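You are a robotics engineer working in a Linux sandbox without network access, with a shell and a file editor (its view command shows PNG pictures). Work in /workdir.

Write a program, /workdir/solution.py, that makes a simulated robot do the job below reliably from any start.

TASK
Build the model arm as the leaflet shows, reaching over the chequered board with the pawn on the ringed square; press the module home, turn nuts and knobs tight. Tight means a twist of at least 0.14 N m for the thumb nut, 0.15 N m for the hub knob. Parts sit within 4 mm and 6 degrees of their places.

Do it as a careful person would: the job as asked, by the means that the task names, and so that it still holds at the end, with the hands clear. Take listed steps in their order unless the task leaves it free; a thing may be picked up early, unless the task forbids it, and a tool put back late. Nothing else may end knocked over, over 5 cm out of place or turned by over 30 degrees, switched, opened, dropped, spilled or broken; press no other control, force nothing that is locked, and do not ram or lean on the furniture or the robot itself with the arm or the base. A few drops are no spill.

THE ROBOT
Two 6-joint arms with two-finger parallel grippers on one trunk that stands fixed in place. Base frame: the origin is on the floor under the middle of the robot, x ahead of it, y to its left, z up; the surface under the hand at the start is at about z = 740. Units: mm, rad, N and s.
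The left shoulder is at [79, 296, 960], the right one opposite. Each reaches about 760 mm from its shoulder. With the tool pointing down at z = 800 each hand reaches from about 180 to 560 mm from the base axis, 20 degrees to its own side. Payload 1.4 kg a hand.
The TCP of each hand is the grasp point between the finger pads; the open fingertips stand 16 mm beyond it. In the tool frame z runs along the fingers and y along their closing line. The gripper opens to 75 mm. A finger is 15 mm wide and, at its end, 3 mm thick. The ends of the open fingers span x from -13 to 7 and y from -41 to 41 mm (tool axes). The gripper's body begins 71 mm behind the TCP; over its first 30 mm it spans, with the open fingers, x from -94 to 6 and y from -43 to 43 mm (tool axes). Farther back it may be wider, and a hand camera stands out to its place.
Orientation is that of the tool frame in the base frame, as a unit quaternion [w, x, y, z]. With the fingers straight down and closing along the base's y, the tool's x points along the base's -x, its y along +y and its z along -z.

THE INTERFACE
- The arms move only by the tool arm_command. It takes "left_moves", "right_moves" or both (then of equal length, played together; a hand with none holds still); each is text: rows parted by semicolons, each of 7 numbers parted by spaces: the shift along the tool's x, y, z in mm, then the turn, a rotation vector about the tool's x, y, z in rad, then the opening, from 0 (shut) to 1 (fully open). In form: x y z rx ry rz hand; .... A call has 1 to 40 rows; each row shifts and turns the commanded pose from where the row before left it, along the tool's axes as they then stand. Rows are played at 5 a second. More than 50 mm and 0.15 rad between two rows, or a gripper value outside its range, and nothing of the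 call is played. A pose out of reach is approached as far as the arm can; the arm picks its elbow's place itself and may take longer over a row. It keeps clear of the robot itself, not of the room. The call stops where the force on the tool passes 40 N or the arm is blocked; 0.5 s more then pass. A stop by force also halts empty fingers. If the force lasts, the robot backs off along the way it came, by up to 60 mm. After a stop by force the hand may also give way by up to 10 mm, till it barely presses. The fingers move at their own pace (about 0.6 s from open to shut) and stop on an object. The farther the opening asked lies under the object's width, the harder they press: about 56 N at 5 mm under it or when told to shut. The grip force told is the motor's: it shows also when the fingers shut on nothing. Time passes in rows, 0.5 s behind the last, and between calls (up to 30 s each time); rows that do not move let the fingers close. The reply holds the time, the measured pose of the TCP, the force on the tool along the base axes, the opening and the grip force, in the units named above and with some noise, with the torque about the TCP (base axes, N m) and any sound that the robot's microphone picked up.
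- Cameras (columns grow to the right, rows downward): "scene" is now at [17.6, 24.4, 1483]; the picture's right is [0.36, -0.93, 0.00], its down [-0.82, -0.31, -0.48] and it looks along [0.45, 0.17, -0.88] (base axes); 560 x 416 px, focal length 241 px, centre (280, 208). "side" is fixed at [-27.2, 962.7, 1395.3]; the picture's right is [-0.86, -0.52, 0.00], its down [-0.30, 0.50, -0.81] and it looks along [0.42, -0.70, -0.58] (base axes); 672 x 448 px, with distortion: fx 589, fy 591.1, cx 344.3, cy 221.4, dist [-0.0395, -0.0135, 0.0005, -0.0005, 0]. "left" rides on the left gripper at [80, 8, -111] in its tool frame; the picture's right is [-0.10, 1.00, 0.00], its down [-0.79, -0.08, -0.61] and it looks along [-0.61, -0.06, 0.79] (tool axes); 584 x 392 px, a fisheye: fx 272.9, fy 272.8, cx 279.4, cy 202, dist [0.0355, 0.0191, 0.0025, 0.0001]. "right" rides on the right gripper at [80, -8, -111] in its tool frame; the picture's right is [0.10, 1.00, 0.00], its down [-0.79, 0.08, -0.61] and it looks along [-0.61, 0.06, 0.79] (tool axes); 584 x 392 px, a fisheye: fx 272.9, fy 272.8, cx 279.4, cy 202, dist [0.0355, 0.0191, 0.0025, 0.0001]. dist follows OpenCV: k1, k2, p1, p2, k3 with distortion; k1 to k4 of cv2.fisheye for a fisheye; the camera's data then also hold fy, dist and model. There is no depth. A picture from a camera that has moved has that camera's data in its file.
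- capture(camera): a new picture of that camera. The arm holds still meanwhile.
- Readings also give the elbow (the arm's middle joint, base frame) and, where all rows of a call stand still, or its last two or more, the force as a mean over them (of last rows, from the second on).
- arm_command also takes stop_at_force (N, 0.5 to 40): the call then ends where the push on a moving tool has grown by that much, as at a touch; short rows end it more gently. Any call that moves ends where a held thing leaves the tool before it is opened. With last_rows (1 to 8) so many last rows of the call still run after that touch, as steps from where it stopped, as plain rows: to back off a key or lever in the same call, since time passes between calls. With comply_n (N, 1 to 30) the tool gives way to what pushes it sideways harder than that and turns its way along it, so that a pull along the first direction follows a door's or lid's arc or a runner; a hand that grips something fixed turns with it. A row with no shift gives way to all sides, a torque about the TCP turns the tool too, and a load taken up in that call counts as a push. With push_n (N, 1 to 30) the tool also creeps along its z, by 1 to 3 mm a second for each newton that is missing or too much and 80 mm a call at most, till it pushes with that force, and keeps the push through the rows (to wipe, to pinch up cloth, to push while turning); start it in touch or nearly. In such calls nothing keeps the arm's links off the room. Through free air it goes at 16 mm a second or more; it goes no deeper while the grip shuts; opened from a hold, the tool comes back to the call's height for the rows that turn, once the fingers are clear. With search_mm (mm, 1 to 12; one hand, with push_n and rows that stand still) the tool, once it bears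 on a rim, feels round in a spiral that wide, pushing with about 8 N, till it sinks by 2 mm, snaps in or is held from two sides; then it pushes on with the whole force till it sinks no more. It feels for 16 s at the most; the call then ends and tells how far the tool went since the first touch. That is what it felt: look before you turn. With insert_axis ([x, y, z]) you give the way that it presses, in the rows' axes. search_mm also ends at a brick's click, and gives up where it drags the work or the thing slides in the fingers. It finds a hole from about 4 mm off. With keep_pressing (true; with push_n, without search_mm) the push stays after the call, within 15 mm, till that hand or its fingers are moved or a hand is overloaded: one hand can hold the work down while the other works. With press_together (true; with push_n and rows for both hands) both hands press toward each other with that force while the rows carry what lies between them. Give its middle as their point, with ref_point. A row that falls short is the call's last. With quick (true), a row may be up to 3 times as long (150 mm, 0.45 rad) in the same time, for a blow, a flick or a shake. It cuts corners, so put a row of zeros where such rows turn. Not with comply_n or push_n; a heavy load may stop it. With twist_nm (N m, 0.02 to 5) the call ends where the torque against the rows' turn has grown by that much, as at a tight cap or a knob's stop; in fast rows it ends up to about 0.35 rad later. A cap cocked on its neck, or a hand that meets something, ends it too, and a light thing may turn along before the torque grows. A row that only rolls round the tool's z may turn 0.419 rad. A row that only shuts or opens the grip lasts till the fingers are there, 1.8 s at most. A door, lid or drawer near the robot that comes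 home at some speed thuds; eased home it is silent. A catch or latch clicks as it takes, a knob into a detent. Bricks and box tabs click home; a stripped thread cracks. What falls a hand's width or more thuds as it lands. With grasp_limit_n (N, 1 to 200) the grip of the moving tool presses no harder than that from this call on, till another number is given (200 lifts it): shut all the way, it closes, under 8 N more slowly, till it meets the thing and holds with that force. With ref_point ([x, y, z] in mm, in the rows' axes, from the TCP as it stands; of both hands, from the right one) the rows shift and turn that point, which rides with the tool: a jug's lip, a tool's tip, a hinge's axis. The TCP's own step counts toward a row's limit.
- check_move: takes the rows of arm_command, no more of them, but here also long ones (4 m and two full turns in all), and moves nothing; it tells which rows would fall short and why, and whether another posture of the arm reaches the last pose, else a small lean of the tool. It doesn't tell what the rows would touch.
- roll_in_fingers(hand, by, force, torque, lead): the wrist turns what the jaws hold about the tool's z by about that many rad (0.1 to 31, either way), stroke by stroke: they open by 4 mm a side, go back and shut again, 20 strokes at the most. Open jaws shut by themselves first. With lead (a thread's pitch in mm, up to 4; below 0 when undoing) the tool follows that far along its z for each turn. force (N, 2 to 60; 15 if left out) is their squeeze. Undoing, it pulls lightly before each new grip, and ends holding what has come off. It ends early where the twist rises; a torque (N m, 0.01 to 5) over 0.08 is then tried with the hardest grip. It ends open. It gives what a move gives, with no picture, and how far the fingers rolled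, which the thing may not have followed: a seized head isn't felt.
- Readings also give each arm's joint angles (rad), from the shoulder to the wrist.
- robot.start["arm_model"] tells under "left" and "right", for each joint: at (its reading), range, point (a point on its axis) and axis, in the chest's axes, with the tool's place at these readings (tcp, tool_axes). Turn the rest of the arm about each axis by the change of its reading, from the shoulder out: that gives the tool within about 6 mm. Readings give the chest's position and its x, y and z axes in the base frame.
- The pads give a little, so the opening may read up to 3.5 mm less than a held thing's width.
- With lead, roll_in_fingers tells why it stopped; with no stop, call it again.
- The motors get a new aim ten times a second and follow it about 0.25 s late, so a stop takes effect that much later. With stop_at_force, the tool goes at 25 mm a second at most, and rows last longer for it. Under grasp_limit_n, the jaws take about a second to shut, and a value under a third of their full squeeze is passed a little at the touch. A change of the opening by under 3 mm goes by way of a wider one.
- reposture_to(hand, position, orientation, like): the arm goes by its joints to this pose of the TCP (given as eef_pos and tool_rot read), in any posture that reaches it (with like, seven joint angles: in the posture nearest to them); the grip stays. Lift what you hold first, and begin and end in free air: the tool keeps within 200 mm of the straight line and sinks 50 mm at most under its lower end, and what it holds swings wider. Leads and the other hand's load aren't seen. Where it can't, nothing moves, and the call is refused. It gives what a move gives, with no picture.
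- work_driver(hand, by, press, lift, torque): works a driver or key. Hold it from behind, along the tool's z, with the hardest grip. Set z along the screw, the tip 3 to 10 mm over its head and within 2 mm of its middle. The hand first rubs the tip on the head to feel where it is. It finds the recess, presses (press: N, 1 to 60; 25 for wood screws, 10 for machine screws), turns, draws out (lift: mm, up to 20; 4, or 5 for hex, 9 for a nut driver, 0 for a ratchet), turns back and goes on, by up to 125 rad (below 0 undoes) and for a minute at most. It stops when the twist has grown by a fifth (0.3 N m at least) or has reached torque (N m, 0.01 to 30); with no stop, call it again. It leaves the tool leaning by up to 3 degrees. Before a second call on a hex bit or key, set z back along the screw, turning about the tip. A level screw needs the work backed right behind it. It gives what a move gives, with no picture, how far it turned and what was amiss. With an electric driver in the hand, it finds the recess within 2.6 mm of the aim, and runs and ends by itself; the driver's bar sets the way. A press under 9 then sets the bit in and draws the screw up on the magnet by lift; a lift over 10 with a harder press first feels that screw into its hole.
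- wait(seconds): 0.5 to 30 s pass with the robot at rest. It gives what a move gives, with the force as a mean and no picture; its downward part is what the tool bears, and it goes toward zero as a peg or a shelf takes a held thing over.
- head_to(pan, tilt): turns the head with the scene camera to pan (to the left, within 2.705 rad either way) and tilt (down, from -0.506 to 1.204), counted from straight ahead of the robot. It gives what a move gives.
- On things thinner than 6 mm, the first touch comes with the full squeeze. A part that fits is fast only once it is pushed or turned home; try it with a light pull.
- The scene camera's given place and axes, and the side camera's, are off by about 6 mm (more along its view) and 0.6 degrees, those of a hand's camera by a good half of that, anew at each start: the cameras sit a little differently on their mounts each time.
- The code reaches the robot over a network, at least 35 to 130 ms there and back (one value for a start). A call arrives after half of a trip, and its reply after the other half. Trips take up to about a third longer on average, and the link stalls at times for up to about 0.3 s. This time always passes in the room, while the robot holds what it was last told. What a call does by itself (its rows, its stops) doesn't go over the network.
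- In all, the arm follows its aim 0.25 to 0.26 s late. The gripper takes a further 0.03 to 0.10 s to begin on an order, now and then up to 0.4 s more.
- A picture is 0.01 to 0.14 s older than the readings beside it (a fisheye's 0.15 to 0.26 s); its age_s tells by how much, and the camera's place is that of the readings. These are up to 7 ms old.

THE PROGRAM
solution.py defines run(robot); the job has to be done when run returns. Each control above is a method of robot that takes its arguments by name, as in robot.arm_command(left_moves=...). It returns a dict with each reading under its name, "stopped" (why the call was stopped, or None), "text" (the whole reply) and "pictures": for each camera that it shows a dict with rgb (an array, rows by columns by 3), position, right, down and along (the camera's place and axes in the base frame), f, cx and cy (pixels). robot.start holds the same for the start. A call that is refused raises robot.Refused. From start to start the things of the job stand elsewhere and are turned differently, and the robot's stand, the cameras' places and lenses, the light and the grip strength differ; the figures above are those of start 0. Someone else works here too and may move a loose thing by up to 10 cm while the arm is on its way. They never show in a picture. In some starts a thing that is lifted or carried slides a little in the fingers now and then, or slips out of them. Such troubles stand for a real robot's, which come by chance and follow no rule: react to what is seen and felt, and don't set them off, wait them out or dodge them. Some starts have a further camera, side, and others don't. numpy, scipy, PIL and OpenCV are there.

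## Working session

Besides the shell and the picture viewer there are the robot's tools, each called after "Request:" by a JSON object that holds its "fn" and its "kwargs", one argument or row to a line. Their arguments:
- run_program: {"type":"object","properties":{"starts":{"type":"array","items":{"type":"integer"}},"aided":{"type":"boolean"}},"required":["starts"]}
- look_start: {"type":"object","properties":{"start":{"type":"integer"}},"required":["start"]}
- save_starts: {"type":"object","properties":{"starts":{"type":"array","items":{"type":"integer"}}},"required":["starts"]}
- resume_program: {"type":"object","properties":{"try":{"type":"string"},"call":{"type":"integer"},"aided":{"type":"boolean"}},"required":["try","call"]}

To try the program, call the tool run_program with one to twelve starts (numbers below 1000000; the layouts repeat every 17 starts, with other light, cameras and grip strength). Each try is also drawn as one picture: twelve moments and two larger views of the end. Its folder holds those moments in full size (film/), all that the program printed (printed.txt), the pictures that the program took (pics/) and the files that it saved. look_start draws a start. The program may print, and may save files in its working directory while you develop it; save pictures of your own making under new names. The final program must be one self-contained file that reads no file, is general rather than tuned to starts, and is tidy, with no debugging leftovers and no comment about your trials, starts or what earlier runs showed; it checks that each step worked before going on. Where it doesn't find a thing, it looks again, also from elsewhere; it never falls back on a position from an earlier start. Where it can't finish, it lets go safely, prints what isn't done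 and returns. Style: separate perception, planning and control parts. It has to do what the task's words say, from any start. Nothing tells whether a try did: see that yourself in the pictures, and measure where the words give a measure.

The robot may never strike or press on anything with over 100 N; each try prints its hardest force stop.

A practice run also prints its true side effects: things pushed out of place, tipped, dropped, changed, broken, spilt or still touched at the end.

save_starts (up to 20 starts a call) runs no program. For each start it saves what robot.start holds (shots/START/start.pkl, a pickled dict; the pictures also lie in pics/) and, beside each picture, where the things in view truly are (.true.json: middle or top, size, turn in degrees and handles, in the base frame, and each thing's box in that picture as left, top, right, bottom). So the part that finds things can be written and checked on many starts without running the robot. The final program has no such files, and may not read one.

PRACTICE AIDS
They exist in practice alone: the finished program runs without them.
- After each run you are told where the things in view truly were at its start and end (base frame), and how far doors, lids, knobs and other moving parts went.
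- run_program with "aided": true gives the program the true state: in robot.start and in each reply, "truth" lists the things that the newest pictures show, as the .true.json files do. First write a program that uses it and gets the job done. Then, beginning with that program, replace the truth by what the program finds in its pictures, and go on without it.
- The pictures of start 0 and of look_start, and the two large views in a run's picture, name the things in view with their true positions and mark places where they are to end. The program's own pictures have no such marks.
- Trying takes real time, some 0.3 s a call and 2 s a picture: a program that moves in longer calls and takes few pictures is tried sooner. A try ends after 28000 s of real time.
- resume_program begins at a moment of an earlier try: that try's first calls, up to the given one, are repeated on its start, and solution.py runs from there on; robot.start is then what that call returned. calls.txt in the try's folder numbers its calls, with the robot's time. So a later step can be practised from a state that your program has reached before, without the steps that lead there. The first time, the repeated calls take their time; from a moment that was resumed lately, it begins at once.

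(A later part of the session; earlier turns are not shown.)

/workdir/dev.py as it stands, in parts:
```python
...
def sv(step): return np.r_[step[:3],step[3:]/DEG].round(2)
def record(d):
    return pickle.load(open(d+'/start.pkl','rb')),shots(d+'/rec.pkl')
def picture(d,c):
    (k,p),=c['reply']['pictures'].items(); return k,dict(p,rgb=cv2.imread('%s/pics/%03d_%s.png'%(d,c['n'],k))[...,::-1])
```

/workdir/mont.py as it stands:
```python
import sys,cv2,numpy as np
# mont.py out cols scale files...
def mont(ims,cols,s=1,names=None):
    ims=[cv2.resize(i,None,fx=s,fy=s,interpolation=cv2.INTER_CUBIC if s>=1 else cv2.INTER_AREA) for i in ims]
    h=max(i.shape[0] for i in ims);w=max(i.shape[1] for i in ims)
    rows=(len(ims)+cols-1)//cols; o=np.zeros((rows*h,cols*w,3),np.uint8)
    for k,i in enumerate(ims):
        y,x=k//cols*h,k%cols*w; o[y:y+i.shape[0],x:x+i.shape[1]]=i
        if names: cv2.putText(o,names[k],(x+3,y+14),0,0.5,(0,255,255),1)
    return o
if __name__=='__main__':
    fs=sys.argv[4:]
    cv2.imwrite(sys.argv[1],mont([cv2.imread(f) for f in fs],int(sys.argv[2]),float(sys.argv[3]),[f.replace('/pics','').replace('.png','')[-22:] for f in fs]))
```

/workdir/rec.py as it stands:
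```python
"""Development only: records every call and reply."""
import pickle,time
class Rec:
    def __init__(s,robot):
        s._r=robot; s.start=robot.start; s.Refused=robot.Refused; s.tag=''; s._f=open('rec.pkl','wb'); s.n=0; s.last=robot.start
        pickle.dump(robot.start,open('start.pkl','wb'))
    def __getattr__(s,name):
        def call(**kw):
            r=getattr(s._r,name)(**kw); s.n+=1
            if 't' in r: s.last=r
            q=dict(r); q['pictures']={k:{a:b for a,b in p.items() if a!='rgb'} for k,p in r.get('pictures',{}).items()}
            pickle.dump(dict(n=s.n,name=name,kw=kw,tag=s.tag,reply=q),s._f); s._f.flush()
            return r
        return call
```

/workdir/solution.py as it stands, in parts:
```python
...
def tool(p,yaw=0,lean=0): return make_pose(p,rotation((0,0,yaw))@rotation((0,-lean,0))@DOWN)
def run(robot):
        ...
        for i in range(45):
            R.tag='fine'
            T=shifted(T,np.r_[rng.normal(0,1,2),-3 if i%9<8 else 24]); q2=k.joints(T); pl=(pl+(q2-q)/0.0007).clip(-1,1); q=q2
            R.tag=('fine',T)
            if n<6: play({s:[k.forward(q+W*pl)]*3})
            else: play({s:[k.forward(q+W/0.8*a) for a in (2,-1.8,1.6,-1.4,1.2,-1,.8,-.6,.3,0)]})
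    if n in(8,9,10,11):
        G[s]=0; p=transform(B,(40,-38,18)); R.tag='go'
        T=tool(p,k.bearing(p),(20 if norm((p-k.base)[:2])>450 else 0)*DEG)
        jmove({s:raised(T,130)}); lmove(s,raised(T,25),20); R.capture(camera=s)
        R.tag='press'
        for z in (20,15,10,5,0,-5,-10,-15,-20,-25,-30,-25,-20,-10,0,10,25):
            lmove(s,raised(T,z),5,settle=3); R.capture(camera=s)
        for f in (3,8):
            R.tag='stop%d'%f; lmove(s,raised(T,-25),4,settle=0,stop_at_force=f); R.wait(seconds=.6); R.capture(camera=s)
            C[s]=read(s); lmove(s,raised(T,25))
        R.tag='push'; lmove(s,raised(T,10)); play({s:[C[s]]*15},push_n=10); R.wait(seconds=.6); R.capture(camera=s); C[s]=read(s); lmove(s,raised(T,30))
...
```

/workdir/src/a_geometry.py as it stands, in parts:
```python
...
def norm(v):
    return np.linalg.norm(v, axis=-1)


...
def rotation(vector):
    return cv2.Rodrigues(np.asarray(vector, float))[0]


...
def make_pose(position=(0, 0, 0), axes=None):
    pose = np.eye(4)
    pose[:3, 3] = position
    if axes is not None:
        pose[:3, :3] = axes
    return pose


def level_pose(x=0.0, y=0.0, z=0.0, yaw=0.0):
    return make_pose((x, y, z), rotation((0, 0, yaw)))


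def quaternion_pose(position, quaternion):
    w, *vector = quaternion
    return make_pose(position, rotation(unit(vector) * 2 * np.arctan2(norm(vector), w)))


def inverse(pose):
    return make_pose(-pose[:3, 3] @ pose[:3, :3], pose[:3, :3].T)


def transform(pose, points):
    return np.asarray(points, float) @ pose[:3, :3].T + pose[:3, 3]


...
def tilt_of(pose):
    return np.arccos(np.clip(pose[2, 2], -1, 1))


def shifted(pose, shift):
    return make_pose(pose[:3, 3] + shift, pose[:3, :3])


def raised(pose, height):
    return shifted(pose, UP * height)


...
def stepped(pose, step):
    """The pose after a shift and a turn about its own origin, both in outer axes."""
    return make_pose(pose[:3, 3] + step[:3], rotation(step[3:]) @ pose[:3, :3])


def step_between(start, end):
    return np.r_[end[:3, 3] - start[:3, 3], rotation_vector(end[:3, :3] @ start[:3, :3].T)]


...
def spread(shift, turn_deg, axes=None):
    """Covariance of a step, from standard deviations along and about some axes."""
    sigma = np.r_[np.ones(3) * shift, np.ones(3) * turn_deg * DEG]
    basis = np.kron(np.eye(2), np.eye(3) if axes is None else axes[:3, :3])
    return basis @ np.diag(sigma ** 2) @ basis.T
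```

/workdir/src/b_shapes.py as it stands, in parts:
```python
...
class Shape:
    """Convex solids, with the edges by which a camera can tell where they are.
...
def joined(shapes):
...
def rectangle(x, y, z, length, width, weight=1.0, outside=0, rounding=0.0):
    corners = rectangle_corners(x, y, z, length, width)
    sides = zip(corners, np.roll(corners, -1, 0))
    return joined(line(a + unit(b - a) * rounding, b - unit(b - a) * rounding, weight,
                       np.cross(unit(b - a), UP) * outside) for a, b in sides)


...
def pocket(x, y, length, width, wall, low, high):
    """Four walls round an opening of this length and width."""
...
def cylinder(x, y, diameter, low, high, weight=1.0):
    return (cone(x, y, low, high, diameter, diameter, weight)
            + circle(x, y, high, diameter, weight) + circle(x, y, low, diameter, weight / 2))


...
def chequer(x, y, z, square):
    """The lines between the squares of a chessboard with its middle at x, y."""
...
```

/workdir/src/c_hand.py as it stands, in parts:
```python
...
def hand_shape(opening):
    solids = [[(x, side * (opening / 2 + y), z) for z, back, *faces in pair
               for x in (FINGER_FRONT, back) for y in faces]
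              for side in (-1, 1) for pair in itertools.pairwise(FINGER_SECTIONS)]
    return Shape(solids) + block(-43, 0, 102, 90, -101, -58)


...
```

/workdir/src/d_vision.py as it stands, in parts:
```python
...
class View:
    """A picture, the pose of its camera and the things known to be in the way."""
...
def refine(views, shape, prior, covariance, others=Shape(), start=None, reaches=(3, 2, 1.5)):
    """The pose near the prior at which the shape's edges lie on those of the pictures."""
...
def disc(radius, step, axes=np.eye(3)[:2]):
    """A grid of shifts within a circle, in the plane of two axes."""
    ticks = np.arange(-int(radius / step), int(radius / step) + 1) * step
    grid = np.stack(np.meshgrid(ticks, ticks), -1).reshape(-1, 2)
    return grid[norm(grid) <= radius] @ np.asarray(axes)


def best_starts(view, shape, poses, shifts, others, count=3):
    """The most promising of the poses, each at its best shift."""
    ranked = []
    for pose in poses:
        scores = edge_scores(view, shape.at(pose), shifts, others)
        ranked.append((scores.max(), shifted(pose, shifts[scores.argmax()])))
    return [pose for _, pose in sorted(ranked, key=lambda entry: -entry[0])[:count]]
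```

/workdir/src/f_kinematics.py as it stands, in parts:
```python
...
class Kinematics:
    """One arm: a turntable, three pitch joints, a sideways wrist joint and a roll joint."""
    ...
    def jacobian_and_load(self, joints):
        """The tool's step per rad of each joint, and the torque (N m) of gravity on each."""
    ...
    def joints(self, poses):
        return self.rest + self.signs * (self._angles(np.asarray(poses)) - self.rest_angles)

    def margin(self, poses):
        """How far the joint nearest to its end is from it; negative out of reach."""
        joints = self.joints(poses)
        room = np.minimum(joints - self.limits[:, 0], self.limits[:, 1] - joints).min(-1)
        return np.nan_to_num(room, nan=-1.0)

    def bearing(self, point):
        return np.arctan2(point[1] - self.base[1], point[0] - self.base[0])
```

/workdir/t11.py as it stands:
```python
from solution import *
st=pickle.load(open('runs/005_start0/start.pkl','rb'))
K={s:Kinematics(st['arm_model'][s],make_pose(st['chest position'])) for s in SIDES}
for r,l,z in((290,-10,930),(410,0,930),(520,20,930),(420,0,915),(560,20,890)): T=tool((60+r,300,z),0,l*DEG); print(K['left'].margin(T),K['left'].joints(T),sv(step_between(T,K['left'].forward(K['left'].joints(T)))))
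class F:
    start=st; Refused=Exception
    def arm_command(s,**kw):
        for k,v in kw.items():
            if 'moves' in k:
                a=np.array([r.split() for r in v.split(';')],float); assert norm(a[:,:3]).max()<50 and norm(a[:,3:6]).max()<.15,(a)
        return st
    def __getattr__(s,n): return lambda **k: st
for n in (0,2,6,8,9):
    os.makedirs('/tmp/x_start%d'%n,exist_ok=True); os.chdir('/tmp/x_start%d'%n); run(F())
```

```bash
cd /workdir && python3 - <<'EOF'
s=open('solution.py').read()
s=s.replace("T=tool(p,k.bearing(p),(20 if norm((p-k.base)[:2])>450 else 0)*DEG)","s=min(SIDES,key=lambda s:norm(K[s].base-p)); k=K[s]; G[s]=0\n        T=next(T for l in (0,10,20,30) if k.margin([raised(T:=tool(p,k.bearing(p),l*DEG),130),shifted(T,transform(B,(-42,-45,118))-p)]).min()>.08)")
open('solution.py','w').write(s)
EOF
python3 t11.py | tail -1
```

```text
-1.0 [-0.     nan   nan   nan  1.57 -0.  ] [nan nan nan nan nan nan]
```

Request:
{"fn": "run_program", "kwargs": {
  "starts": [0,1,2,3,4,5,6,7,8,9,10,11],
  "aided": true
}}

```text
start 0: the program ran to its end; ended at 138 s after 132 calls; force stops 0; side effects: none; picture: runs/006_start0/film.png
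truly, at the start (base frame, mm): chequered baseboard middle [446.0, 176.0, 777.0], turned -88.0 degrees; model pawn middle [247.0, -23.0, 752.0], turned -9.0 degrees; driver board middle [285.0, 490.0, 748.0], turned 112.0 degrees; battery pack middle [390.0, -46.0, 749.0], turned -125.0 degrees; shoulder servo middle [595.0, 500.0, 776.0], turned -128.0 degrees; clamp bar middle [378.0, 456.0, 743.0], turned 53.0 degrees; servo horn middle [622.0, 263.0, 748.0], turned 150.0 degrees; upper arm middle [483.0, 598.0, 763.0], turned -13.0 degrees; counterweight middle [250.0, 63.0, 747.0], turned 172.0 degrees; counterweight middle [296.0, 129.0, 747.0], turned -37.0 degrees; elbow servo middle [292.0, -88.0, 776.0], turned 173.0 degrees; servo horn middle [300.0, -146.0, 748.0], turned 38.0 degrees; forearm middle [417.0, -232.0, 749.0], turned 167.0 degrees; finger servo middle [314.0, -6.0, 758.0], turned -140.0 degrees; model gripper middle [484.0, -74.0, 799.0], turned -84.0 degrees; push rod middle [595.0, -26.0, 743.0], turned -93.0 degrees
truly, at the end (base frame, mm): chequered baseboard middle [446.0, 176.0, 777.0], turned -88.0 degrees; model pawn middle [247.0, -23.0, 752.0], turned -9.0 degrees; driver board middle [285.0, 490.0, 748.0], turned 112.0 degrees; battery pack middle [390.0, -46.0, 749.0], turned -125.0 degrees; shoulder servo middle [595.0, 500.0, 776.0], turned -128.0 degrees; clamp bar middle [378.0, 456.0, 743.0], turned 53.0 degrees; servo horn middle [622.0, 263.0, 748.0], turned 150.0 degrees; upper arm middle [483.0, 598.0, 763.0], turned -13.0 degrees; counterweight middle [250.0, 63.0, 747.0], turned 172.0 degrees; counterweight middle [296.0, 129.0, 747.0], turned -37.0 degrees; elbow servo middle [292.0, -88.0, 776.0], turned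 173.0 degrees; servo horn middle [300.0, -146.0, 748.0], turned 38.0 degrees; forearm middle [417.0, -232.0, 749.0], turned 167.0 degrees; finger servo middle [314.0, -6.0, 758.0], turned -140.0 degrees; model gripper middle [484.0, -74.0, 799.0], turned -84.0 degrees; push rod middle [595.0, -26.0, 743.0], turned -93.0 degrees

start 1: the program ran to its end; ended at 139 s after 132 calls; force stops 0; side effects: none; picture: runs/006_start1/film.png
truly, at the start (base frame, mm): chequered baseboard middle [462.0, 173.0, 777.0], turned -1.0 degrees; model pawn middle [448.0, -69.0, 752.0], turned -38.0 degrees; driver board middle [259.0, 347.0, 748.0], turned -138.0 degrees; battery pack middle [247.0, 120.0, 749.0], turned -30.0 degrees; shoulder servo middle [556.0, 351.0, 776.0], turned 100.0 degrees; clamp bar middle [409.0, 396.0, 743.0], turned 28.0 degrees; servo horn middle [342.0, 365.0, 748.0], turned 80.0 degrees; upper arm middle [313.0, 566.0, 763.0], turned 158.0 degrees; counterweight middle [588.0, -334.0, 747.0], turned 36.0 degrees; counterweight middle [297.0, -9.0, 747.0], turned 131.0 degrees; elbow servo middle [298.0, -75.0, 776.0], turned 106.0 degrees; servo horn middle [297.0, -213.0, 748.0], turned 49.0 degrees; forearm middle [324.0, -293.0, 749.0], turned -172.0 degrees; finger servo middle [301.0, 38.0, 758.0], turned -167.0 degrees; model gripper middle [436.0, -171.0, 799.0], turned -91.0 degrees; push rod middle [601.0, -59.0, 743.0], turned -111.0 degrees
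truly, at the end (base frame, mm): chequered baseboard middle [462.0, 173.0, 777.0], turned -1.0 degrees; model pawn middle [448.0, -69.0, 752.0], turned -38.0 degrees; driver board middle [259.0, 347.0, 748.0], turned -138.0 degrees; battery pack middle [247.0, 120.0, 749.0], turned -30.0 degrees; shoulder servo middle [556.0, 351.0, 776.0], turned 100.0 degrees; clamp bar middle [409.0, 396.0, 743.0], turned 28.0 degrees; servo horn middle [342.0, 365.0, 748.0], turned 80.0 degrees; upper arm middle [313.0, 566.0, 763.0], turned 158.0 degrees; counterweight middle [588.0, -334.0, 747.0], turned 36.0 degrees; counterweight middle [297.0, -9.0, 747.0], turned 131.0 degrees; elbow servo middle [298.0, -75.0, 776.0], turned 106.0 degrees; servo horn middle [297.0, -213.0, 748.0], turned 49.0 degrees; forearm middle [324.0, -293.0, 749.0], turned -172.0 degrees; finger servo middle [301.0, 38.0, 758.0], turned -167.0 degrees; model gripper middle [436.0, -171.0, 799.0], turned -91.0 degrees; push rod middle [601.0, -59.0, 743.0], turned -111.0 degrees

start 2: the program ran to its end; ended at 102 s after 81 calls; force stops 0; side effects: none; picture: runs/006_start2/film.png
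truly, at the start (base frame, mm): chequered baseboard middle [490.0, 33.0, 777.0], turned -92.0 degrees; model pawn middle [349.0, 22.0, 752.0], turned -127.0 degrees; driver board middle [341.0, 274.0, 748.0], turned 156.0 degrees; battery pack middle [356.0, -198.0, 749.0], turned 141.0 degrees; shoulder servo middle [660.0, 153.0, 776.0], turned 145.0 degrees; clamp bar middle [534.0, 468.0, 743.0], turned -82.0 degrees; servo horn middle [664.0, 253.0, 748.0], turned 35.0 degrees; upper arm middle [679.0, 389.0, 763.0], turned 169.0 degrees; counterweight middle [536.0, -444.0, 747.0], turned -149.0 degrees; counterweight middle [338.0, -271.0, 747.0], turned -129.0 degrees; elbow servo middle [315.0, -109.0, 776.0], turned -114.0 degrees; servo horn middle [709.0, -168.0, 748.0], turned 48.0 degrees; forearm middle [391.0, -443.0, 749.0], turned 149.0 degrees; finger servo middle [416.0, -251.0, 758.0], turned 109.0 degrees; model gripper middle [560.0, -235.0, 799.0], turned -80.0 degrees; push rod middle [643.0, -4.0, 743.0], turned 78.0 degrees
truly, at the end (base frame, mm): chequered baseboard middle [490.0, 33.0, 777.0], turned -92.0 degrees; model pawn middle [349.0, 22.0, 752.0], turned -127.0 degrees; driver board middle [341.0, 274.0, 748.0], turned 156.0 degrees; battery pack middle [356.0, -198.0, 749.0], turned 141.0 degrees; shoulder servo middle [660.0, 153.0, 776.0], turned 145.0 degrees; clamp bar middle [534.0, 468.0, 743.0], turned -82.0 degrees; servo horn middle [664.0, 253.0, 748.0], turned 35.0 degrees; upper arm middle [679.0, 389.0, 763.0], turned 169.0 degrees; counterweight middle [536.0, -444.0, 747.0], turned -149.0 degrees; counterweight middle [338.0, -271.0, 747.0], turned -129.0 degrees; elbow servo middle [315.0, -109.0, 776.0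], turned -114.0 degrees; servo horn middle [709.0, -168.0, 748.0], turned 48.0 degrees; forearm middle [391.0, -443.0, 749.0], turned 149.0 degrees; finger servo middle [416.0, -251.0, 758.0], turned 109.0 degrees; model gripper middle [560.0, -235.0, 799.0], turned -80.0 degrees; push rod middle [643.0, -4.0, 743.0], turned 78.0 degrees

start 3: the program ran to its end; ended at 104 s after 81 calls; force stops 0; side effects: none; picture: runs/006_start3/film.png
truly, at the start (base frame, mm): chequered baseboard middle [425.0, 174.0, 777.0], turned -91.0 degrees; model pawn middle [310.0, -27.0, 752.0], turned -160.0 degrees; driver board middle [291.0, 436.0, 748.0], turned 92.0 degrees; battery pack middle [243.0, 235.0, 749.0], turned -14.0 degrees; shoulder servo middle [497.0, 494.0, 776.0], turned -59.0 degrees; clamp bar middle [401.0, 397.0, 743.0], turned -99.0 degrees; servo horn middle [657.0, 527.0, 748.0], turned 170.0 degrees; upper arm middle [416.0, 555.0, 763.0], turned 0.0 degrees; counterweight middle [261.0, 89.0, 747.0], turned -55.0 degrees; counterweight middle [613.0, -166.0, 747.0], turned -147.0 degrees; elbow servo middle [585.0, -276.0, 776.0], turned 120.0 degrees; servo horn middle [559.0, 42.0, 748.0], turned -104.0 degrees; forearm middle [349.0, -140.0, 749.0], turned 68.0 degrees; finger servo middle [276.0, -170.0, 758.0], turned 34.0 degrees; model gripper middle [580.0, -63.0, 799.0], turned -113.0 degrees; push rod middle [572.0, 174.0, 743.0], turned -82.0 degrees
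truly, at the end (base frame, mm): chequered baseboard middle [425.0, 174.0, 777.0], turned -91.0 degrees; model pawn middle [310.0, -27.0, 752.0], turned -160.0 degrees; driver board middle [291.0, 436.0, 748.0], turned 92.0 degrees; battery pack middle [243.0, 235.0, 749.0], turned -14.0 degrees; shoulder servo middle [497.0, 494.0, 776.0], turned -59.0 degrees; clamp bar middle [401.0, 397.0, 743.0], turned -99.0 degrees; servo horn middle [657.0, 527.0, 748.0], turned 170.0 degrees; upper arm middle [416.0, 555.0, 763.0], turned 0.0 degrees; counterweight middle [261.0, 89.0, 747.0], turned -55.0 degrees; counterweight middle [613.0, -166.0, 747.0], turned -147.0 degrees; elbow servo middle [585.0, -276.0, 776.0], turned 120.0 degrees; servo horn middle [559.0, 42.0, 748.0], turned -104.0 degrees; forearm middle [349.0, -140.0, 749.0], turned 68.0 degrees; finger servo middle [276.0, -170.0, 758.0], turned 34.0 degrees; model gripper middle [580.0, -63.0, 799.0], turned -113.0 degrees; push rod middle [572.0, 174.0, 743.0], turned -82.0 degrees

start 4: the program ran to its end; ended at 97 s after 81 calls; force stops 0; side effects: none; picture: runs/006_start4/film.png
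truly, at the start (base frame, mm): chequered baseboard middle [477.0, 163.0, 777.0], turned -91.0 degrees; model pawn middle [460.0, -191.0, 752.0], turned 63.0 degrees; driver board middle [312.0, 399.0, 748.0], turned -161.0 degrees; battery pack middle [277.0, 22.0, 749.0], turned 114.0 degrees; shoulder servo middle [251.0, 302.0, 776.0], turned -53.0 degrees; clamp bar middle [557.0, 571.0, 743.0], turned 8.0 degrees; servo horn middle [388.0, 380.0, 748.0], turned 141.0 degrees; upper arm middle [338.0, 573.0, 763.0], turned -2.0 degrees; counterweight middle [266.0, -113.0, 747.0], turned 38.0 degrees; counterweight middle [494.0, -118.0, 747.0], turned 173.0 degrees; elbow servo middle [333.0, -71.0, 776.0], turned -68.0 degrees; servo horn middle [433.0, -72.0, 748.0], turned 174.0 degrees; forearm middle [335.0, -230.0, 749.0], turned 3.0 degrees; finger servo middle [386.0, -107.0, 758.0], turned -63.0 degrees; model gripper middle [514.0, -53.0, 799.0], turned -93.0 degrees; push rod middle [479.0, 456.0, 743.0], turned -173.0 degrees
truly, at the end (base frame, mm): chequered baseboard middle [477.0, 163.0, 777.0], turned -91.0 degrees; model pawn middle [460.0, -191.0, 752.0], turned 63.0 degrees; driver board middle [312.0, 399.0, 748.0], turned -161.0 degrees; battery pack middle [277.0, 22.0, 749.0], turned 114.0 degrees; shoulder servo middle [251.0, 302.0, 776.0], turned -53.0 degrees; clamp bar middle [557.0, 571.0, 743.0], turned 8.0 degrees; servo horn middle [388.0, 380.0, 748.0], turned 141.0 degrees; upper arm middle [338.0, 573.0, 763.0], turned -2.0 degrees; counterweight middle [266.0, -113.0, 747.0], turned 38.0 degrees; counterweight middle [494.0, -118.0, 747.0], turned 173.0 degrees; elbow servo middle [333.0, -71.0, 776.0], turned -68.0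 degrees; servo horn middle [433.0, -72.0, 748.0], turned 174.0 degrees; forearm middle [335.0, -230.0, 749.0], turned 3.0 degrees; finger servo middle [386.0, -107.0, 758.0], turned -63.0 degrees; model gripper middle [514.0, -53.0, 799.0], turned -93.0 degrees; push rod middle [479.0, 456.0, 743.0], turned -173.0 degrees

start 5: the program ran to its end; ended at 102 s after 81 calls; force stops 0; side effects: none; picture: runs/006_start5/film.png
truly, at the start (base frame, mm): chequered baseboard middle [551.0, 35.0, 777.0], turned -91.0 degrees; model pawn middle [383.0, 258.0, 752.0], turned -83.0 degrees; driver board middle [377.0, 424.0, 748.0], turned 7.0 degrees; battery pack middle [446.0, 316.0, 749.0], turned 28.0 degrees; shoulder servo middle [391.0, 157.0, 776.0], turned -34.0 degrees; clamp bar middle [447.0, 519.0, 743.0], turned 114.0 degrees; servo horn middle [373.0, 22.0, 748.0], turned -154.0 degrees; upper arm middle [580.0, 416.0, 763.0], turned -173.0 degrees; counterweight middle [395.0, -37.0, 747.0], turned -68.0 degrees; counterweight middle [396.0, -264.0, 747.0], turned -18.0 degrees; elbow servo middle [491.0, -254.0, 776.0], turned -139.0 degrees; servo horn middle [472.0, -163.0, 748.0], turned 148.0 degrees; forearm middle [447.0, -356.0, 749.0], turned -14.0 degrees; finger servo middle [484.0, -461.0, 758.0], turned -73.0 degrees; model gripper middle [583.0, -175.0, 799.0], turned -79.0 degrees; push rod middle [717.0, -6.0, 743.0], turned 99.0 degrees
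truly, at the end (base frame, mm): chequered baseboard middle [551.0, 35.0, 777.0], turned -91.0 degrees; model pawn middle [383.0, 258.0, 752.0], turned -83.0 degrees; driver board middle [377.0, 424.0, 748.0], turned 7.0 degrees; battery pack middle [446.0, 316.0, 749.0], turned 28.0 degrees; shoulder servo middle [391.0, 157.0, 776.0], turned -34.0 degrees; clamp bar middle [447.0, 519.0, 743.0], turned 114.0 degrees; servo horn middle [373.0, 22.0, 748.0], turned -154.0 degrees; upper arm middle [580.0, 416.0, 763.0], turned -173.0 degrees; counterweight middle [395.0, -37.0, 747.0], turned -68.0 degrees; counterweight middle [396.0, -264.0, 747.0], turned -18.0 degrees; elbow servo middle [491.0, -254.0, 776.0], turned -139.0 degrees; servo horn middle [472.0, -163.0, 748.0], turned 148.0 degrees; forearm middle [447.0, -356.0, 749.0], turned -14.0 degrees; finger servo middle [484.0, -461.0, 758.0], turned -73.0 degrees; model gripper middle [583.0, -175.0, 799.0], turned -79.0 degrees; push rod middle [717.0, -6.0, 743.0], turned 99.0 degrees

start 6: the program ran to its end; ended at 161 s after 81 calls; force stops 0; side effects: none; picture: runs/006_start6/film.png
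truly, at the start (base frame, mm): chequered baseboard middle [437.0, 130.0, 777.0], turned -90.0 degrees; model pawn middle [439.0, -193.0, 752.0], turned 159.0 degrees; driver board middle [273.0, 341.0, 748.0], turned 93.0 degrees; battery pack middle [261.0, 173.0, 749.0], turned -76.0 degrees; shoulder servo middle [591.0, 233.0, 776.0], turned 54.0 degrees; clamp bar middle [346.0, 624.0, 743.0], turned 155.0 degrees; servo horn middle [457.0, 592.0, 748.0], turned -85.0 degrees; upper arm middle [442.0, 490.0, 763.0], turned -1.0 degrees; counterweight middle [351.0, -253.0, 747.0], turned 162.0 degrees; counterweight middle [250.0, 8.0, 747.0], turned 37.0 degrees; elbow servo middle [339.0, -155.0, 776.0], turned 164.0 degrees; servo horn middle [364.0, -68.0, 748.0], turned 29.0 degrees; forearm middle [555.0, -313.0, 749.0], turned 1.0 degrees; finger servo middle [278.0, -100.0, 758.0], turned 1.0 degrees; model gripper middle [454.0, -87.0, 799.0], turned -108.0 degrees; push rod middle [579.0, 44.0, 743.0], turned -92.0 degrees
truly, at the end (base frame, mm): chequered baseboard middle [437.0, 130.0, 777.0], turned -90.0 degrees; model pawn middle [439.0, -193.0, 752.0], turned 159.0 degrees; driver board middle [273.0, 341.0, 748.0], turned 93.0 degrees; battery pack middle [261.0, 173.0, 749.0], turned -76.0 degrees; shoulder servo middle [591.0, 233.0, 776.0], turned 54.0 degrees; clamp bar middle [346.0, 624.0, 743.0], turned 155.0 degrees; servo horn middle [457.0, 592.0, 748.0], turned -85.0 degrees; upper arm middle [442.0, 490.0, 763.0], turned -1.0 degrees; counterweight middle [351.0, -253.0, 747.0], turned 162.0 degrees; counterweight middle [250.0, 8.0, 747.0], turned 37.0 degrees; elbow servo middle [339.0, -155.0, 776.0], turned 164.0 degrees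; servo horn middle [364.0, -68.0, 748.0], turned 29.0 degrees; forearm middle [555.0, -313.0, 749.0], turned 1.0 degrees; finger servo middle [278.0, -100.0, 758.0], turned 1.0 degrees; model gripper middle [454.0, -87.0, 799.0], turned -108.0 degrees; push rod middle [579.0, 44.0, 743.0], turned -92.0 degrees

start 7: the program ran to its end; ended at 162 s after 81 calls; force stops 0; side effects: none; picture: runs/006_start7/film.png
truly, at the start (base frame, mm): chequered baseboard middle [463.0, 55.0, 777.0], turned -87.0 degrees; model pawn middle [464.0, -185.0, 752.0], turned 76.0 degrees; driver board middle [262.0, 331.0, 748.0], turned -98.0 degrees; battery pack middle [288.0, 163.0, 749.0], turned 90.0 degrees; shoulder servo middle [233.0, 227.0, 776.0], turned 32.0 degrees; clamp bar middle [471.0, 332.0, 743.0], turned -54.0 degrees; servo horn middle [360.0, 267.0, 748.0], turned 9.0 degrees; upper arm middle [396.0, 442.0, 763.0], turned -167.0 degrees; counterweight middle [274.0, -133.0, 747.0], turned -171.0 degrees; counterweight middle [246.0, -233.0, 747.0], turned 122.0 degrees; elbow servo middle [402.0, -176.0, 776.0], turned -42.0 degrees; servo horn middle [312.0, -311.0, 748.0], turned -10.0 degrees; forearm middle [432.0, -354.0, 749.0], turned -3.0 degrees; finger servo middle [559.0, -248.0, 758.0], turned 158.0 degrees; model gripper middle [548.0, -184.0, 799.0], turned -87.0 degrees; push rod middle [616.0, -95.0, 743.0], turned -89.0 degrees
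truly, at the end (base frame, mm): chequered baseboard middle [463.0, 55.0, 777.0], turned -87.0 degrees; model pawn middle [464.0, -185.0, 752.0], turned 76.0 degrees; driver board middle [262.0, 331.0, 748.0], turned -98.0 degrees; battery pack middle [288.0, 163.0, 749.0], turned 90.0 degrees; shoulder servo middle [233.0, 227.0, 776.0], turned 32.0 degrees; clamp bar middle [471.0, 332.0, 743.0], turned -54.0 degrees; servo horn middle [360.0, 267.0, 748.0], turned 9.0 degrees; upper arm middle [396.0, 442.0, 763.0], turned -167.0 degrees; counterweight middle [274.0, -133.0, 747.0], turned -171.0 degrees; counterweight middle [246.0, -233.0, 747.0], turned 122.0 degrees; elbow servo middle [402.0, -176.0, 776.0], turned -42.0 degrees; servo horn middle [312.0, -311.0, 748.0], turned -10.0 degrees; forearm middle [432.0, -354.0, 749.0], turned -3.0 degrees; finger servo middle [559.0, -248.0, 758.0], turned 158.0 degrees; model gripper middle [548.0, -184.0, 799.0], turned -87.0 degrees; push rod middle [616.0, -95.0, 743.0], turned -89.0 degrees

start 8: the program ran to its end; ended at 125 s after 117 calls; force stops 0; side effects: none; picture: runs/006_start8/film.png
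truly, at the start (base frame, mm): chequered baseboard middle [511.0, -12.0, 777.0], turned -91.0 degrees; model pawn middle [308.0, -176.0, 752.0], turned -82.0 degrees; driver board middle [364.0, 327.0, 748.0], turned 137.0 degrees; battery pack middle [314.0, -53.0, 749.0], turned 32.0 degrees; shoulder servo middle [312.0, 241.0, 776.0], turned 73.0 degrees; clamp bar middle [301.0, 103.0, 743.0], turned -133.0 degrees; servo horn middle [512.0, 309.0, 748.0], turned -148.0 degrees; upper arm middle [523.0, 471.0, 763.0], turned 67.0 degrees; counterweight middle [483.0, -312.0, 747.0], turned 61.0 degrees; counterweight middle [371.0, -212.0, 747.0], turned -166.0 degrees; elbow servo middle [499.0, -220.0, 776.0], turned -105.0 degrees; servo horn middle [392.0, -277.0, 748.0], turned -89.0 degrees; forearm middle [376.0, -448.0, 749.0], turned 165.0 degrees; finger servo middle [428.0, -232.0, 758.0], turned 87.0 degrees; model gripper middle [627.0, -250.0, 799.0], turned -98.0 degrees; push rod middle [655.0, 68.0, 743.0], turned 86.0 degrees
truly, at the end (base frame, mm): chequered baseboard middle [512.0, -12.0, 777.0], turned -91.0 degrees; model pawn middle [308.0, -176.0, 752.0], turned -82.0 degrees; driver board middle [364.0, 327.0, 748.0], turned 137.0 degrees; battery pack middle [314.0, -53.0, 749.0], turned 32.0 degrees; shoulder servo middle [312.0, 241.0, 776.0], turned 73.0 degrees; clamp bar middle [301.0, 103.0, 743.0], turned -133.0 degrees; servo horn middle [512.0, 309.0, 748.0], turned -148.0 degrees; upper arm middle [523.0, 471.0, 763.0], turned 67.0 degrees; counterweight middle [483.0, -312.0, 747.0], turned 61.0 degrees; counterweight middle [371.0, -212.0, 747.0], turned -166.0 degrees; elbow servo middle [499.0, -220.0, 776.0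], turned -105.0 degrees; servo horn middle [392.0, -277.0, 748.0], turned -89.0 degrees; forearm middle [376.0, -448.0, 749.0], turned 165.0 degrees; finger servo middle [428.0, -232.0, 758.0], turned 87.0 degrees; model gripper middle [627.0, -250.0, 799.0], turned -98.0 degrees; push rod middle [655.0, 68.0, 743.0], turned 86.0 degrees

start 9: the program ran to its end; ended at 126 s after 117 calls; force stops 0; side effects: none; picture: runs/006_start9/film.png
truly, at the start (base frame, mm): chequered baseboard middle [493.0, 36.0, 777.0], turned -88.0 degrees; model pawn middle [359.0, 155.0, 752.0], turned -117.0 degrees; driver board middle [311.0, 282.0, 748.0], turned 113.0 degrees; battery pack middle [306.0, 125.0, 749.0], turned 10.0 degrees; shoulder servo middle [391.0, 240.0, 776.0], turned 65.0 degrees; clamp bar middle [539.0, 297.0, 743.0], turned 137.0 degrees; servo horn middle [647.0, 172.0, 748.0], turned 93.0 degrees; upper arm middle [528.0, 449.0, 763.0], turned -2.0 degrees; counterweight middle [335.0, -117.0, 747.0], turned 159.0 degrees; counterweight middle [386.0, -335.0, 747.0], turned -90.0 degrees; elbow servo middle [462.0, -255.0, 776.0], turned 77.0 degrees; servo horn middle [324.0, 49.0, 748.0], turned 90.0 degrees; forearm middle [428.0, -473.0, 749.0], turned -92.0 degrees; finger servo middle [677.0, -228.0, 758.0], turned -101.0 degrees; model gripper middle [555.0, -208.0, 799.0], turned -78.0 degrees; push rod middle [628.0, 5.0, 743.0], turned -98.0 degrees
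truly, at the end (base frame, mm): chequered baseboard middle [493.0, 36.0, 777.0], turned -88.0 degrees; model pawn middle [359.0, 155.0, 752.0], turned -117.0 degrees; driver board middle [311.0, 282.0, 748.0], turned 113.0 degrees; battery pack middle [306.0, 125.0, 749.0], turned 10.0 degrees; shoulder servo middle [391.0, 240.0, 776.0], turned 65.0 degrees; clamp bar middle [539.0, 297.0, 743.0], turned 137.0 degrees; servo horn middle [647.0, 172.0, 748.0], turned 93.0 degrees; upper arm middle [528.0, 449.0, 763.0], turned -2.0 degrees; counterweight middle [335.0, -117.0, 747.0], turned 159.0 degrees; counterweight middle [386.0, -335.0, 747.0], turned -90.0 degrees; elbow servo middle [462.0, -255.0, 776.0], turned 77.0 degrees; servo horn middle [324.0, 49.0, 748.0], turned 90.0 degrees; forearm middle [428.0, -473.0, 749.0], turned -92.0 degrees; finger servo middle [677.0, -228.0, 758.0], turned -101.0 degrees; model gripper middle [555.0, -208.0, 799.0], turned -78.0 degrees; push rod middle [628.0, 5.0, 743.0], turned -98.0 degrees

start 10: the program ran to its end; ended at 128 s after 117 calls; force stops 0; side effects: none; picture: runs/006_start10/film.png
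truly, at the start (base frame, mm): chequered baseboard middle [437.0, -20.0, 777.0], turned -90.0 degrees; model pawn middle [435.0, -309.0, 752.0], turned 4.0 degrees; driver board middle [374.0, 253.0, 748.0], turned -90.0 degrees; battery pack middle [276.0, -122.0, 749.0], turned 97.0 degrees; shoulder servo middle [603.0, 271.0, 776.0], turned -174.0 degrees; clamp bar middle [486.0, 249.0, 743.0], turned 64.0 degrees; servo horn middle [600.0, 78.0, 748.0], turned -57.0 degrees; upper arm middle [362.0, 414.0, 763.0], turned 126.0 degrees; counterweight middle [389.0, -232.0, 747.0], turned 10.0 degrees; counterweight middle [290.0, 17.0, 747.0], turned 38.0 degrees; elbow servo middle [365.0, -370.0, 776.0], turned 35.0 degrees; servo horn middle [624.0, -16.0, 748.0], turned 24.0 degrees; forearm middle [316.0, -489.0, 749.0], turned 172.0 degrees; finger servo middle [255.0, -319.0, 758.0], turned 52.0 degrees; model gripper middle [505.0, -246.0, 799.0], turned -106.0 degrees; push rod middle [564.0, -59.0, 743.0], turned -89.0 degrees
truly, at the end (base frame, mm): chequered baseboard middle [437.0, -20.0, 777.0], turned -90.0 degrees; model pawn middle [435.0, -309.0, 752.0], turned 4.0 degrees; driver board middle [374.0, 253.0, 748.0], turned -90.0 degrees; battery pack middle [276.0, -122.0, 749.0], turned 97.0 degrees; shoulder servo middle [603.0, 271.0, 776.0], turned -174.0 degrees; clamp bar middle [486.0, 249.0, 743.0], turned 64.0 degrees; servo horn middle [600.0, 78.0, 748.0], turned -57.0 degrees; upper arm middle [362.0, 414.0, 763.0], turned 126.0 degrees; counterweight middle [389.0, -232.0, 747.0], turned 10.0 degrees; counterweight middle [290.0, 17.0, 747.0], turned 38.0 degrees; elbow servo middle [365.0, -370.0, 776.0], turned 35.0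 degrees; servo horn middle [624.0, -16.0, 748.0], turned 24.0 degrees; forearm middle [316.0, -489.0, 749.0], turned 172.0 degrees; finger servo middle [255.0, -319.0, 758.0], turned 52.0 degrees; model gripper middle [505.0, -246.0, 799.0], turned -106.0 degrees; push rod middle [564.0, -59.0, 743.0], turned -89.0 degrees

start 11: the program ran to its end; ended at 130 s after 117 calls; force stops 0; side effects: none; picture: runs/006_start11/film.png
truly, at the start (base frame, mm): chequered baseboard middle [487.0, 130.0, 777.0], turned -90.0 degrees; model pawn middle [359.0, 112.0, 752.0], turned -36.0 degrees; driver board middle [298.0, 418.0, 748.0], turned -3.0 degrees; battery pack middle [327.0, 206.0, 749.0], turned 32.0 degrees; shoulder servo middle [300.0, 509.0, 776.0], turned -157.0 degrees; clamp bar middle [602.0, 351.0, 743.0], turned -122.0 degrees; servo horn middle [536.0, 547.0, 748.0], turned -103.0 degrees; upper arm middle [493.0, 450.0, 763.0], turned 11.0 degrees; counterweight middle [336.0, -94.0, 747.0], turned -34.0 degrees; counterweight middle [312.0, -164.0, 747.0], turned 106.0 degrees; elbow servo middle [306.0, -262.0, 776.0], turned -41.0 degrees; servo horn middle [423.0, -112.0, 748.0], turned -42.0 degrees; forearm middle [397.0, -278.0, 749.0], turned -92.0 degrees; finger servo middle [459.0, -196.0, 758.0], turned 166.0 degrees; model gripper middle [535.0, -130.0, 799.0], turned -92.0 degrees; push rod middle [643.0, 51.0, 743.0], turned 102.0 degrees
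truly, at the end (base frame, mm): chequered baseboard middle [487.0, 130.0, 777.0], turned -90.0 degrees; model pawn middle [359.0, 112.0, 752.0], turned -36.0 degrees; driver board middle [298.0, 418.0, 748.0], turned -3.0 degrees; battery pack middle [327.0, 206.0, 749.0], turned 32.0 degrees; shoulder servo middle [300.0, 509.0, 776.0], turned -157.0 degrees; clamp bar middle [602.0, 351.0, 743.0], turned -122.0 degrees; servo horn middle [536.0, 547.0, 748.0], turned -103.0 degrees; upper arm middle [493.0, 450.0, 763.0], turned 11.0 degrees; counterweight middle [336.0, -94.0, 747.0], turned -34.0 degrees; counterweight middle [312.0, -164.0, 747.0], turned 106.0 degrees; elbow servo middle [306.0, -262.0, 776.0], turned -41.0 degrees; servo horn middle [423.0, -112.0, 748.0], turned -42.0 degrees; forearm middle [397.0, -278.0, 749.0], turned -92.0 degrees; finger servo middle [459.0, -196.0, 758.0], turned 166.0 degrees; model gripper middle [535.0, -130.0, 799.0], turned -92.0 degrees; push rod middle [643.0, 51.0, 743.0], turned 102.0 degrees
```

```bash
ls /workdir/runs
```

```text
002_start1
003_start0
004_start0
005_start0
005_start17
005_start34
006_start0
006_start1
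006_start10
006_start11
006_start2
006_start3
006_start4
006_start5
006_start6
006_start7
006_start8
006_start9
```

```bash
cd /workdir && for i in 0 1 2 3 4 5 6 7 8 9 10 11; do echo -n "$i $(stat -c %y runs/006_start$i/start.pkl | cut -c12-19)-$(stat -c %y runs/006_start$i/rec.pkl| cut -c12-19); "; done; echo; cat > t12.py <<'EOF'
from dev import *
def series(n):
    st,R=record('runs/006_start%d'%n); K={s:Kinematics(st['arm_model'][s],make_pose(st['chest position'])) for s in SIDES}
    C={s:quaternion_pose(st[s+'_eef_pos'],st[s+'_tool_rot']) for s in SIDES}; out=[]
    for c in R:
        for s in SIDES:
            if s+'_moves' in c['kw']:
                S=s
                for r in c['kw'][s+'_moves'].split(';'):
                    r=np.array(r.split(),float); C[s]=C[s]@make_pose(r[:3],rotation(r[3:6]))
        r=c['reply']
        if 't' in r: out.append(dict(tag=c['tag'],k=K[S],cmd=C[S],T=quaternion_pose(r[S+'_eef_pos'],r[S+'_tool_rot']),q=np.array(r[S+'_joint angles'])[MOVING_JOINTS],F=np.r_[r[S+'_force'],r[S+'_torque']],r=r,n=c['n']))
    return out
if __name__=='__main__':
  for n in (0,1):
    o=series(n)
    for j in range(6):
        a=[e for e in o if e['tag']=='stairs%d'%j]; k=a[0]['k']
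        J=k.jacobian_and_load(a[0]['q'])[0]*np.array([1e-3]*3+[1]*3)[:,None]
        print(n,j,'meas-cmd',np.rint([1e3*(e['q']-k.joints(e['cmd']))[j] for e in a]).astype(int),'tau',np.round([(J.T@e['F'])[j] for e in a],1 if j<3 else 2))
    a=[e for e in o if e['tag'] in('still','wait')]
    print(np.array([e['T'][:3,3]-a[0]['T'][:3,3] for e in a]).T)
  for n in range(2,8):
    a=[e for e in series(n) if e['tag'][0]=='fine']
    E=np.array([sv(step_between(e['tag'][1],e['T'])) for e in a]); m=(np.arange(45)%9>1)&(np.arange(45)%9<8)
    print(n,'mean',E[m].mean(0),'sd',E[m].std(0),'up',E[8::9].mean(0)[:3],'step sd',np.diff(E,axis=0)[m[1:]].std(0)[:3])
EOF
python3 t12.py
```

```text
0 23:16:19-23:19:51; 1 23:15:19-23:19:04; 2 23:16:14-23:18:59; 3 23:14:32-23:17:39; 4 23:14:33-23:17:29; 5 23:16:18-23:19:05; 6 23:14:30-23:18:44; 7 23:16:20-23:20:15; 8 23:15:25-23:20:15; 9 23:14:28-23:19:41; 10 23:15:25-23:20:23; 11 23:15:23-23:20:31; 
0 0 meas-cmd [ 1 -1  0  0  1  1  2  2  1  2  2  3  3  2] tau [-0.  -0.  -0.2 -0.3 -0.   0.1  0.1 -0.1  0.3  0.   0.3  0.1  0.1 -0.3]
0 1 meas-cmd [-6 -4 -6 -8 -5 -2  1  4  5 10  8 11 12 15] tau [ 0.7  0.3  0.3 -0.1  0.7  0.3 -0.2  0.4 -0.4  0.2 -0.4  0.6 -0.2  0.2]
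0 2 meas-cmd [ 4  6  5  9 12  3  6  9  6  1  4  1 -1 -1] tau [-0.6  2.2 -0.3 -0.5 -0.3  0.4  0.7 -0.1  0.6 -1.3  0.6 -2.1 -2.  -1.6]
0 3 meas-cmd [-12 -10 -11 -14 -10  -5  -4   1   4  -2   1   6   0   2] tau [-2.11  0.35  1.34 -0.08  0.19 -0.3  -0.3   0.37  0.35 -0.14 -0.36  0.64 -0.18 -0.2 ]
0 4 meas-cmd [-4 -6 -8 -4  1 -3  0  3  3  1  4  3  6  6] tau [-0.11 -0.08  0.02 -0.01 -0.02  0.02 -0.03  0.04  0.08  0.05  0.04 -0.06  0.12 -0.06]
0 5 meas-cmd [-3 -5 -7 -9 -6 -3  0  3 -1  2  5  3  6  6] tau [ 0.04  0.    0.01 -0.02  0.01 -0.01 -0.01 -0.   -0.03  0.01  0.05 -0.01  0.01 -0.02]
[[0. 0. 0. 0. 0. 0. 0. 0. 0. 0. 0. 0.]
 [0. 0. 0. 0. 0. 0. 0. 0. 0. 0. 0. 0.]
 [0. 0. 0. 0. 0. 0. 0. 0. 0. 0. 0. 0.]]
1 0 meas-cmd [-1 -3 -2  0 -2  2  4  3  5  6  5  5  4  2] tau [ 0.  -0.1 -0.3 -0.   0.6 -0.1  0.1 -0.   0.2  0.   0.3  0.  -0.2 -0.4]
1 1 meas-cmd [-9 -6 -8 -5 -2  1  4  6  9  8 13 16 12 17] tau [-0.2  0.2 -1.2  0.3  0.5 -0.7 -0.1 -0.5  0.4 -1.   0.7  0.9 -1.1 -0. ]
1 2 meas-cmd [ -6  -7   2   5   8   7  -3   3   6   4   2  -2 -10  -3] tau [-0.3 -0.6 -0.6 -0.5 -0.2  0.2  1.6 -0.5  0.5  0.4  0.6  0.4 -0.6  0.1]
1 3 meas-cmd [-1 -3 -5 -5 -2  2 -5 -2  1  2  5  1  4  7] tau [-0.4  -0.18 -0.2  -0.1   0.06  0.33 -0.36  0.18  0.19 -0.34 -0.01  0.15  0.26  0.12]
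1 4 meas-cmd [-4 -6 -5 -7 -4 -1  0  5  3  6  9  8  6  9] tau [-0.01 -0.11 -0.06  0.02  0.02  0.01 -0.07 -0.02  0.11 -0.03 -0.28  0.15 -0.01  0.13]
1 5 meas-cmd [-6 -6 -7 -9 -6 -3  0  3 -1  2  5  5  8  7] tau [-0.03  0.01 -0.03 -0.06 -0.04 -0.   -0.03 -0.02  0.05  0.   -0.04  0.03  0.08  0.02]
[[0.  0.  0.  0.  0.  0.  0.  0.  0.  0.  0.  0. ]
 [0.  0.  0.  0.  0.  0.  0.  0.  0.  0.  0.  0. ]
 [0.  0.  0.  0.  0.  0.  0.  0.1 0.1 0.1 0.1 0.1]]
2 mean [-1.52 -1.43  0.62 -0.28  0.16 -0.07] sd [0.61 0.61 2.13 0.09 0.26 0.15] up [-0.2  -1.44 -1.28] step sd [0.72 0.55 1.36]
3 mean [-1.53  0.77 -0.99  0.18  0.17  0.04] sd [0.88 0.63 1.38 0.07 0.2  0.11] up [-0.55  0.8   0.26] step sd [1.08 0.61 1.87]
4 mean [-0.48 -0.5  -2.1   0.01  0.08 -0.  ] sd [0.89 0.76 1.16 0.12 0.21 0.11] up [ 0.18 -0.49  0.84] step sd [1.3  0.86 1.74]
5 mean [-0.68  0.66 -2.06  0.05  0.16  0.03] sd [0.97 0.88 1.17 0.09 0.23 0.1 ] up [0.26 0.26 1.06] step sd [1.04 0.83 1.7 ]
6 mean [-0.68 -0.9  -1.    0.01  0.08 -0.3 ] sd [0.83 0.63 1.17 0.09 0.2  0.15] up [-0.31 -0.97 -0.32] step sd [1.16 0.85 1.58]
7 mean [ 0.91  1.64 -1.45 -0.04 -0.06  0.34] sd [0.89 0.84 1.36 0.08 0.25 0.21] up [ 0.63  2.03 -1.42] step sd [1.18 1.08 1.75]
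```

```bash
cd /workdir && cat > t13.py <<'EOF'
from t12 import *
B=box(0,0,309.4,189.4,0,17.5,0.5)+chequer(67,-11,18.1,18)+rectangle(67,-11,18.1,157.6,157.6,1,1)+pocket(-100.2,47.1,43.3,23.3,2.65,18,37.9)+joined(cylinder(-90.1,47.1+k*33,11.8,18,53) for k in(-1,1))
for n in map(int,sys.argv[1:]):
    d='runs/006_start%d'%n; st,R=record(d); o=series(n)
    b=[t for t in st['truth'] if 'baseb' in t['name']][0]; P=level_pose(*b['centre'][:2],740,b['yaw']*DEG); P0=None
    for e in o:
        if e['tag'] in('survey','scene') or e['n']>=len(R) or R[e['n']]['name']!='capture': continue
        s,p=picture(d,R[e['n']]); v=View(p); v.hand=hand_shape(0).at(e['T'])+hand_shape(8).at(e['T'])
        if P0 is None: P=best_starts(v,B,[stepped(P,np.r_[0,0,z,0,0,a*DEG]) for a in (-4,-2,0,2,4) for z in range(-15,16,5)],disc(25,1.2),Shape(),1)[0]; T0=e['cmd']
        f=refine([v],B,P,spread(3,1.5),reaches=(8,6,5,3,2,1.5)); P=f.pose
        if P0 is None: P0=P; print(n,s,'lean',tilt_of(T0)/DEG,T0[:3,3])
        true=P0@inverse(P)@e['T']
        print(e['tag'][:5],'cmd',(e['cmd']-T0)[:3,3].round(0),'read',sv(step_between(T0,e['T'])).round(1),'true-read',sv(step_between(e['T'],true)).round(1),'F',e['F'][:3],'h %.1f'%((inverse(P)@e['T'])[2,3]-18))
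    for c in R:
        if 'stop_at_force' in c['kw'] or 'push_n' in c['kw']: print(c['reply']['stopped'],'|',[l for l in c['reply']['text'].split('\n') if not l.startswith(('left_','right_','chest','head','t:'))])
EOF
python3 t13.py 8 9 | sed 's/  */ /g'
```

```text
[ WARN:0@0.330] global loadsave.cpp:275 findDecoder imread_('runs/006_start8/pics/038_right.png'): can't open/read file: check file path/integrity
Traceback (most recent call last):
  File "/workdir/t13.py", line 8, in <module>
    s,p=picture(d,R[e['n']]); v=View(p); v.hand=hand_shape(0).at(e['T'])+hand_shape(8).at(e['T'])
        ~~~~~~~^^^^^^^^^^^^^
  File "/workdir/dev.py", line 27, in picture
    (k,p),=c['reply']['pictures'].items(); return k,dict(p,rgb=cv2.imread('%s/pics/%03d_%s.png'%(d,c['n'],k))[...,::-1])
                                                               ~~~~~~~~~~~~~~~~~~~~~~~~~~~~~~~~~~~~~~~~~~~~~~^^^^^^^^^^
TypeError: 'NoneType' object is not subscriptable
```

```bash
cd /workdir && ls runs/006_start8/pics | grep png | tr '\n' ' '; sed -n 1,5p runs/006_start8/calls.txt; tail -2 runs/006_start8/calls.txt; python3 -c "
from dev import *
st,R=record('runs/006_start8'); print([c['n'] for c in R if c['name']=='capture']); print({k:v for k,v in R[2]['reply'].items() if k!='truth'})"
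```

```text
000_left.png 000_right.png 000_scene.png 000_side.png 004_scene.png 006_left.png 007_right.png 009_left.png 010_right.png 013_left.png 014_right.png 016_left.png 017_right.png 020_left.png 021_right.png 023_left.png 024_right.png 026_left.png 029_left.png 031_left.png 035_right.png 037_right.png 040_right.png 045_right.png 047_right.png 050_right.png 052_right.png 054_right.png 056_right.png 059_right.png 061_right.png 063_right.png 065_right.png 068_right.png 070_right.png 072_right.png 074_right.png 077_right.png 079_right.png 081_right.png 084_right.png 087_right.png 092_right.png 098_right.png 102_right.png 104_right.png 106_right.png 108_right.png 111_right.png 113_right.png 115_right.png 120_right.png 122_right.png 124_right.png 126_right.png 129_right.png 131_right.png 133_right.png 137_right.png 1 4.8 s arm_command
2 6.1 s head_to
3 6.1 s capture
4 7.5 s arm_command
5 7.5 s capture
116 124.7 s arm_command
117 124.8 s capture
[3, 5, 6, 8, 9, 11, 12, 14, 15, 17, 18, 20, 21, 23, 25, 27, 30, 32, 34, 38, 40, 42, 44, 46, 48, 50, 52, 54, 56, 58, 60, 62, 64, 66, 68, 70, 72, 75, 79, 84, 87, 89, 91, 93, 95, 97, 99, 102, 104, 106, 108, 110, 112, 114, 117]
{'stopped': None, 'text': 'taken', 'taken': '', 'pictures': {'scene': {'position': array([  29.6,    7.6, 1491.5]), 'right': array([ 0.1 , -0.99,  0.  ]), 'down': array([-0.81, -0.08, -0.58]), 'along': array([ 0.58,  0.06, -0.81]), 'f': 239.6, 'cx': 280.0, 'cy': 208.0, 'age_s': 0.053}}}
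```

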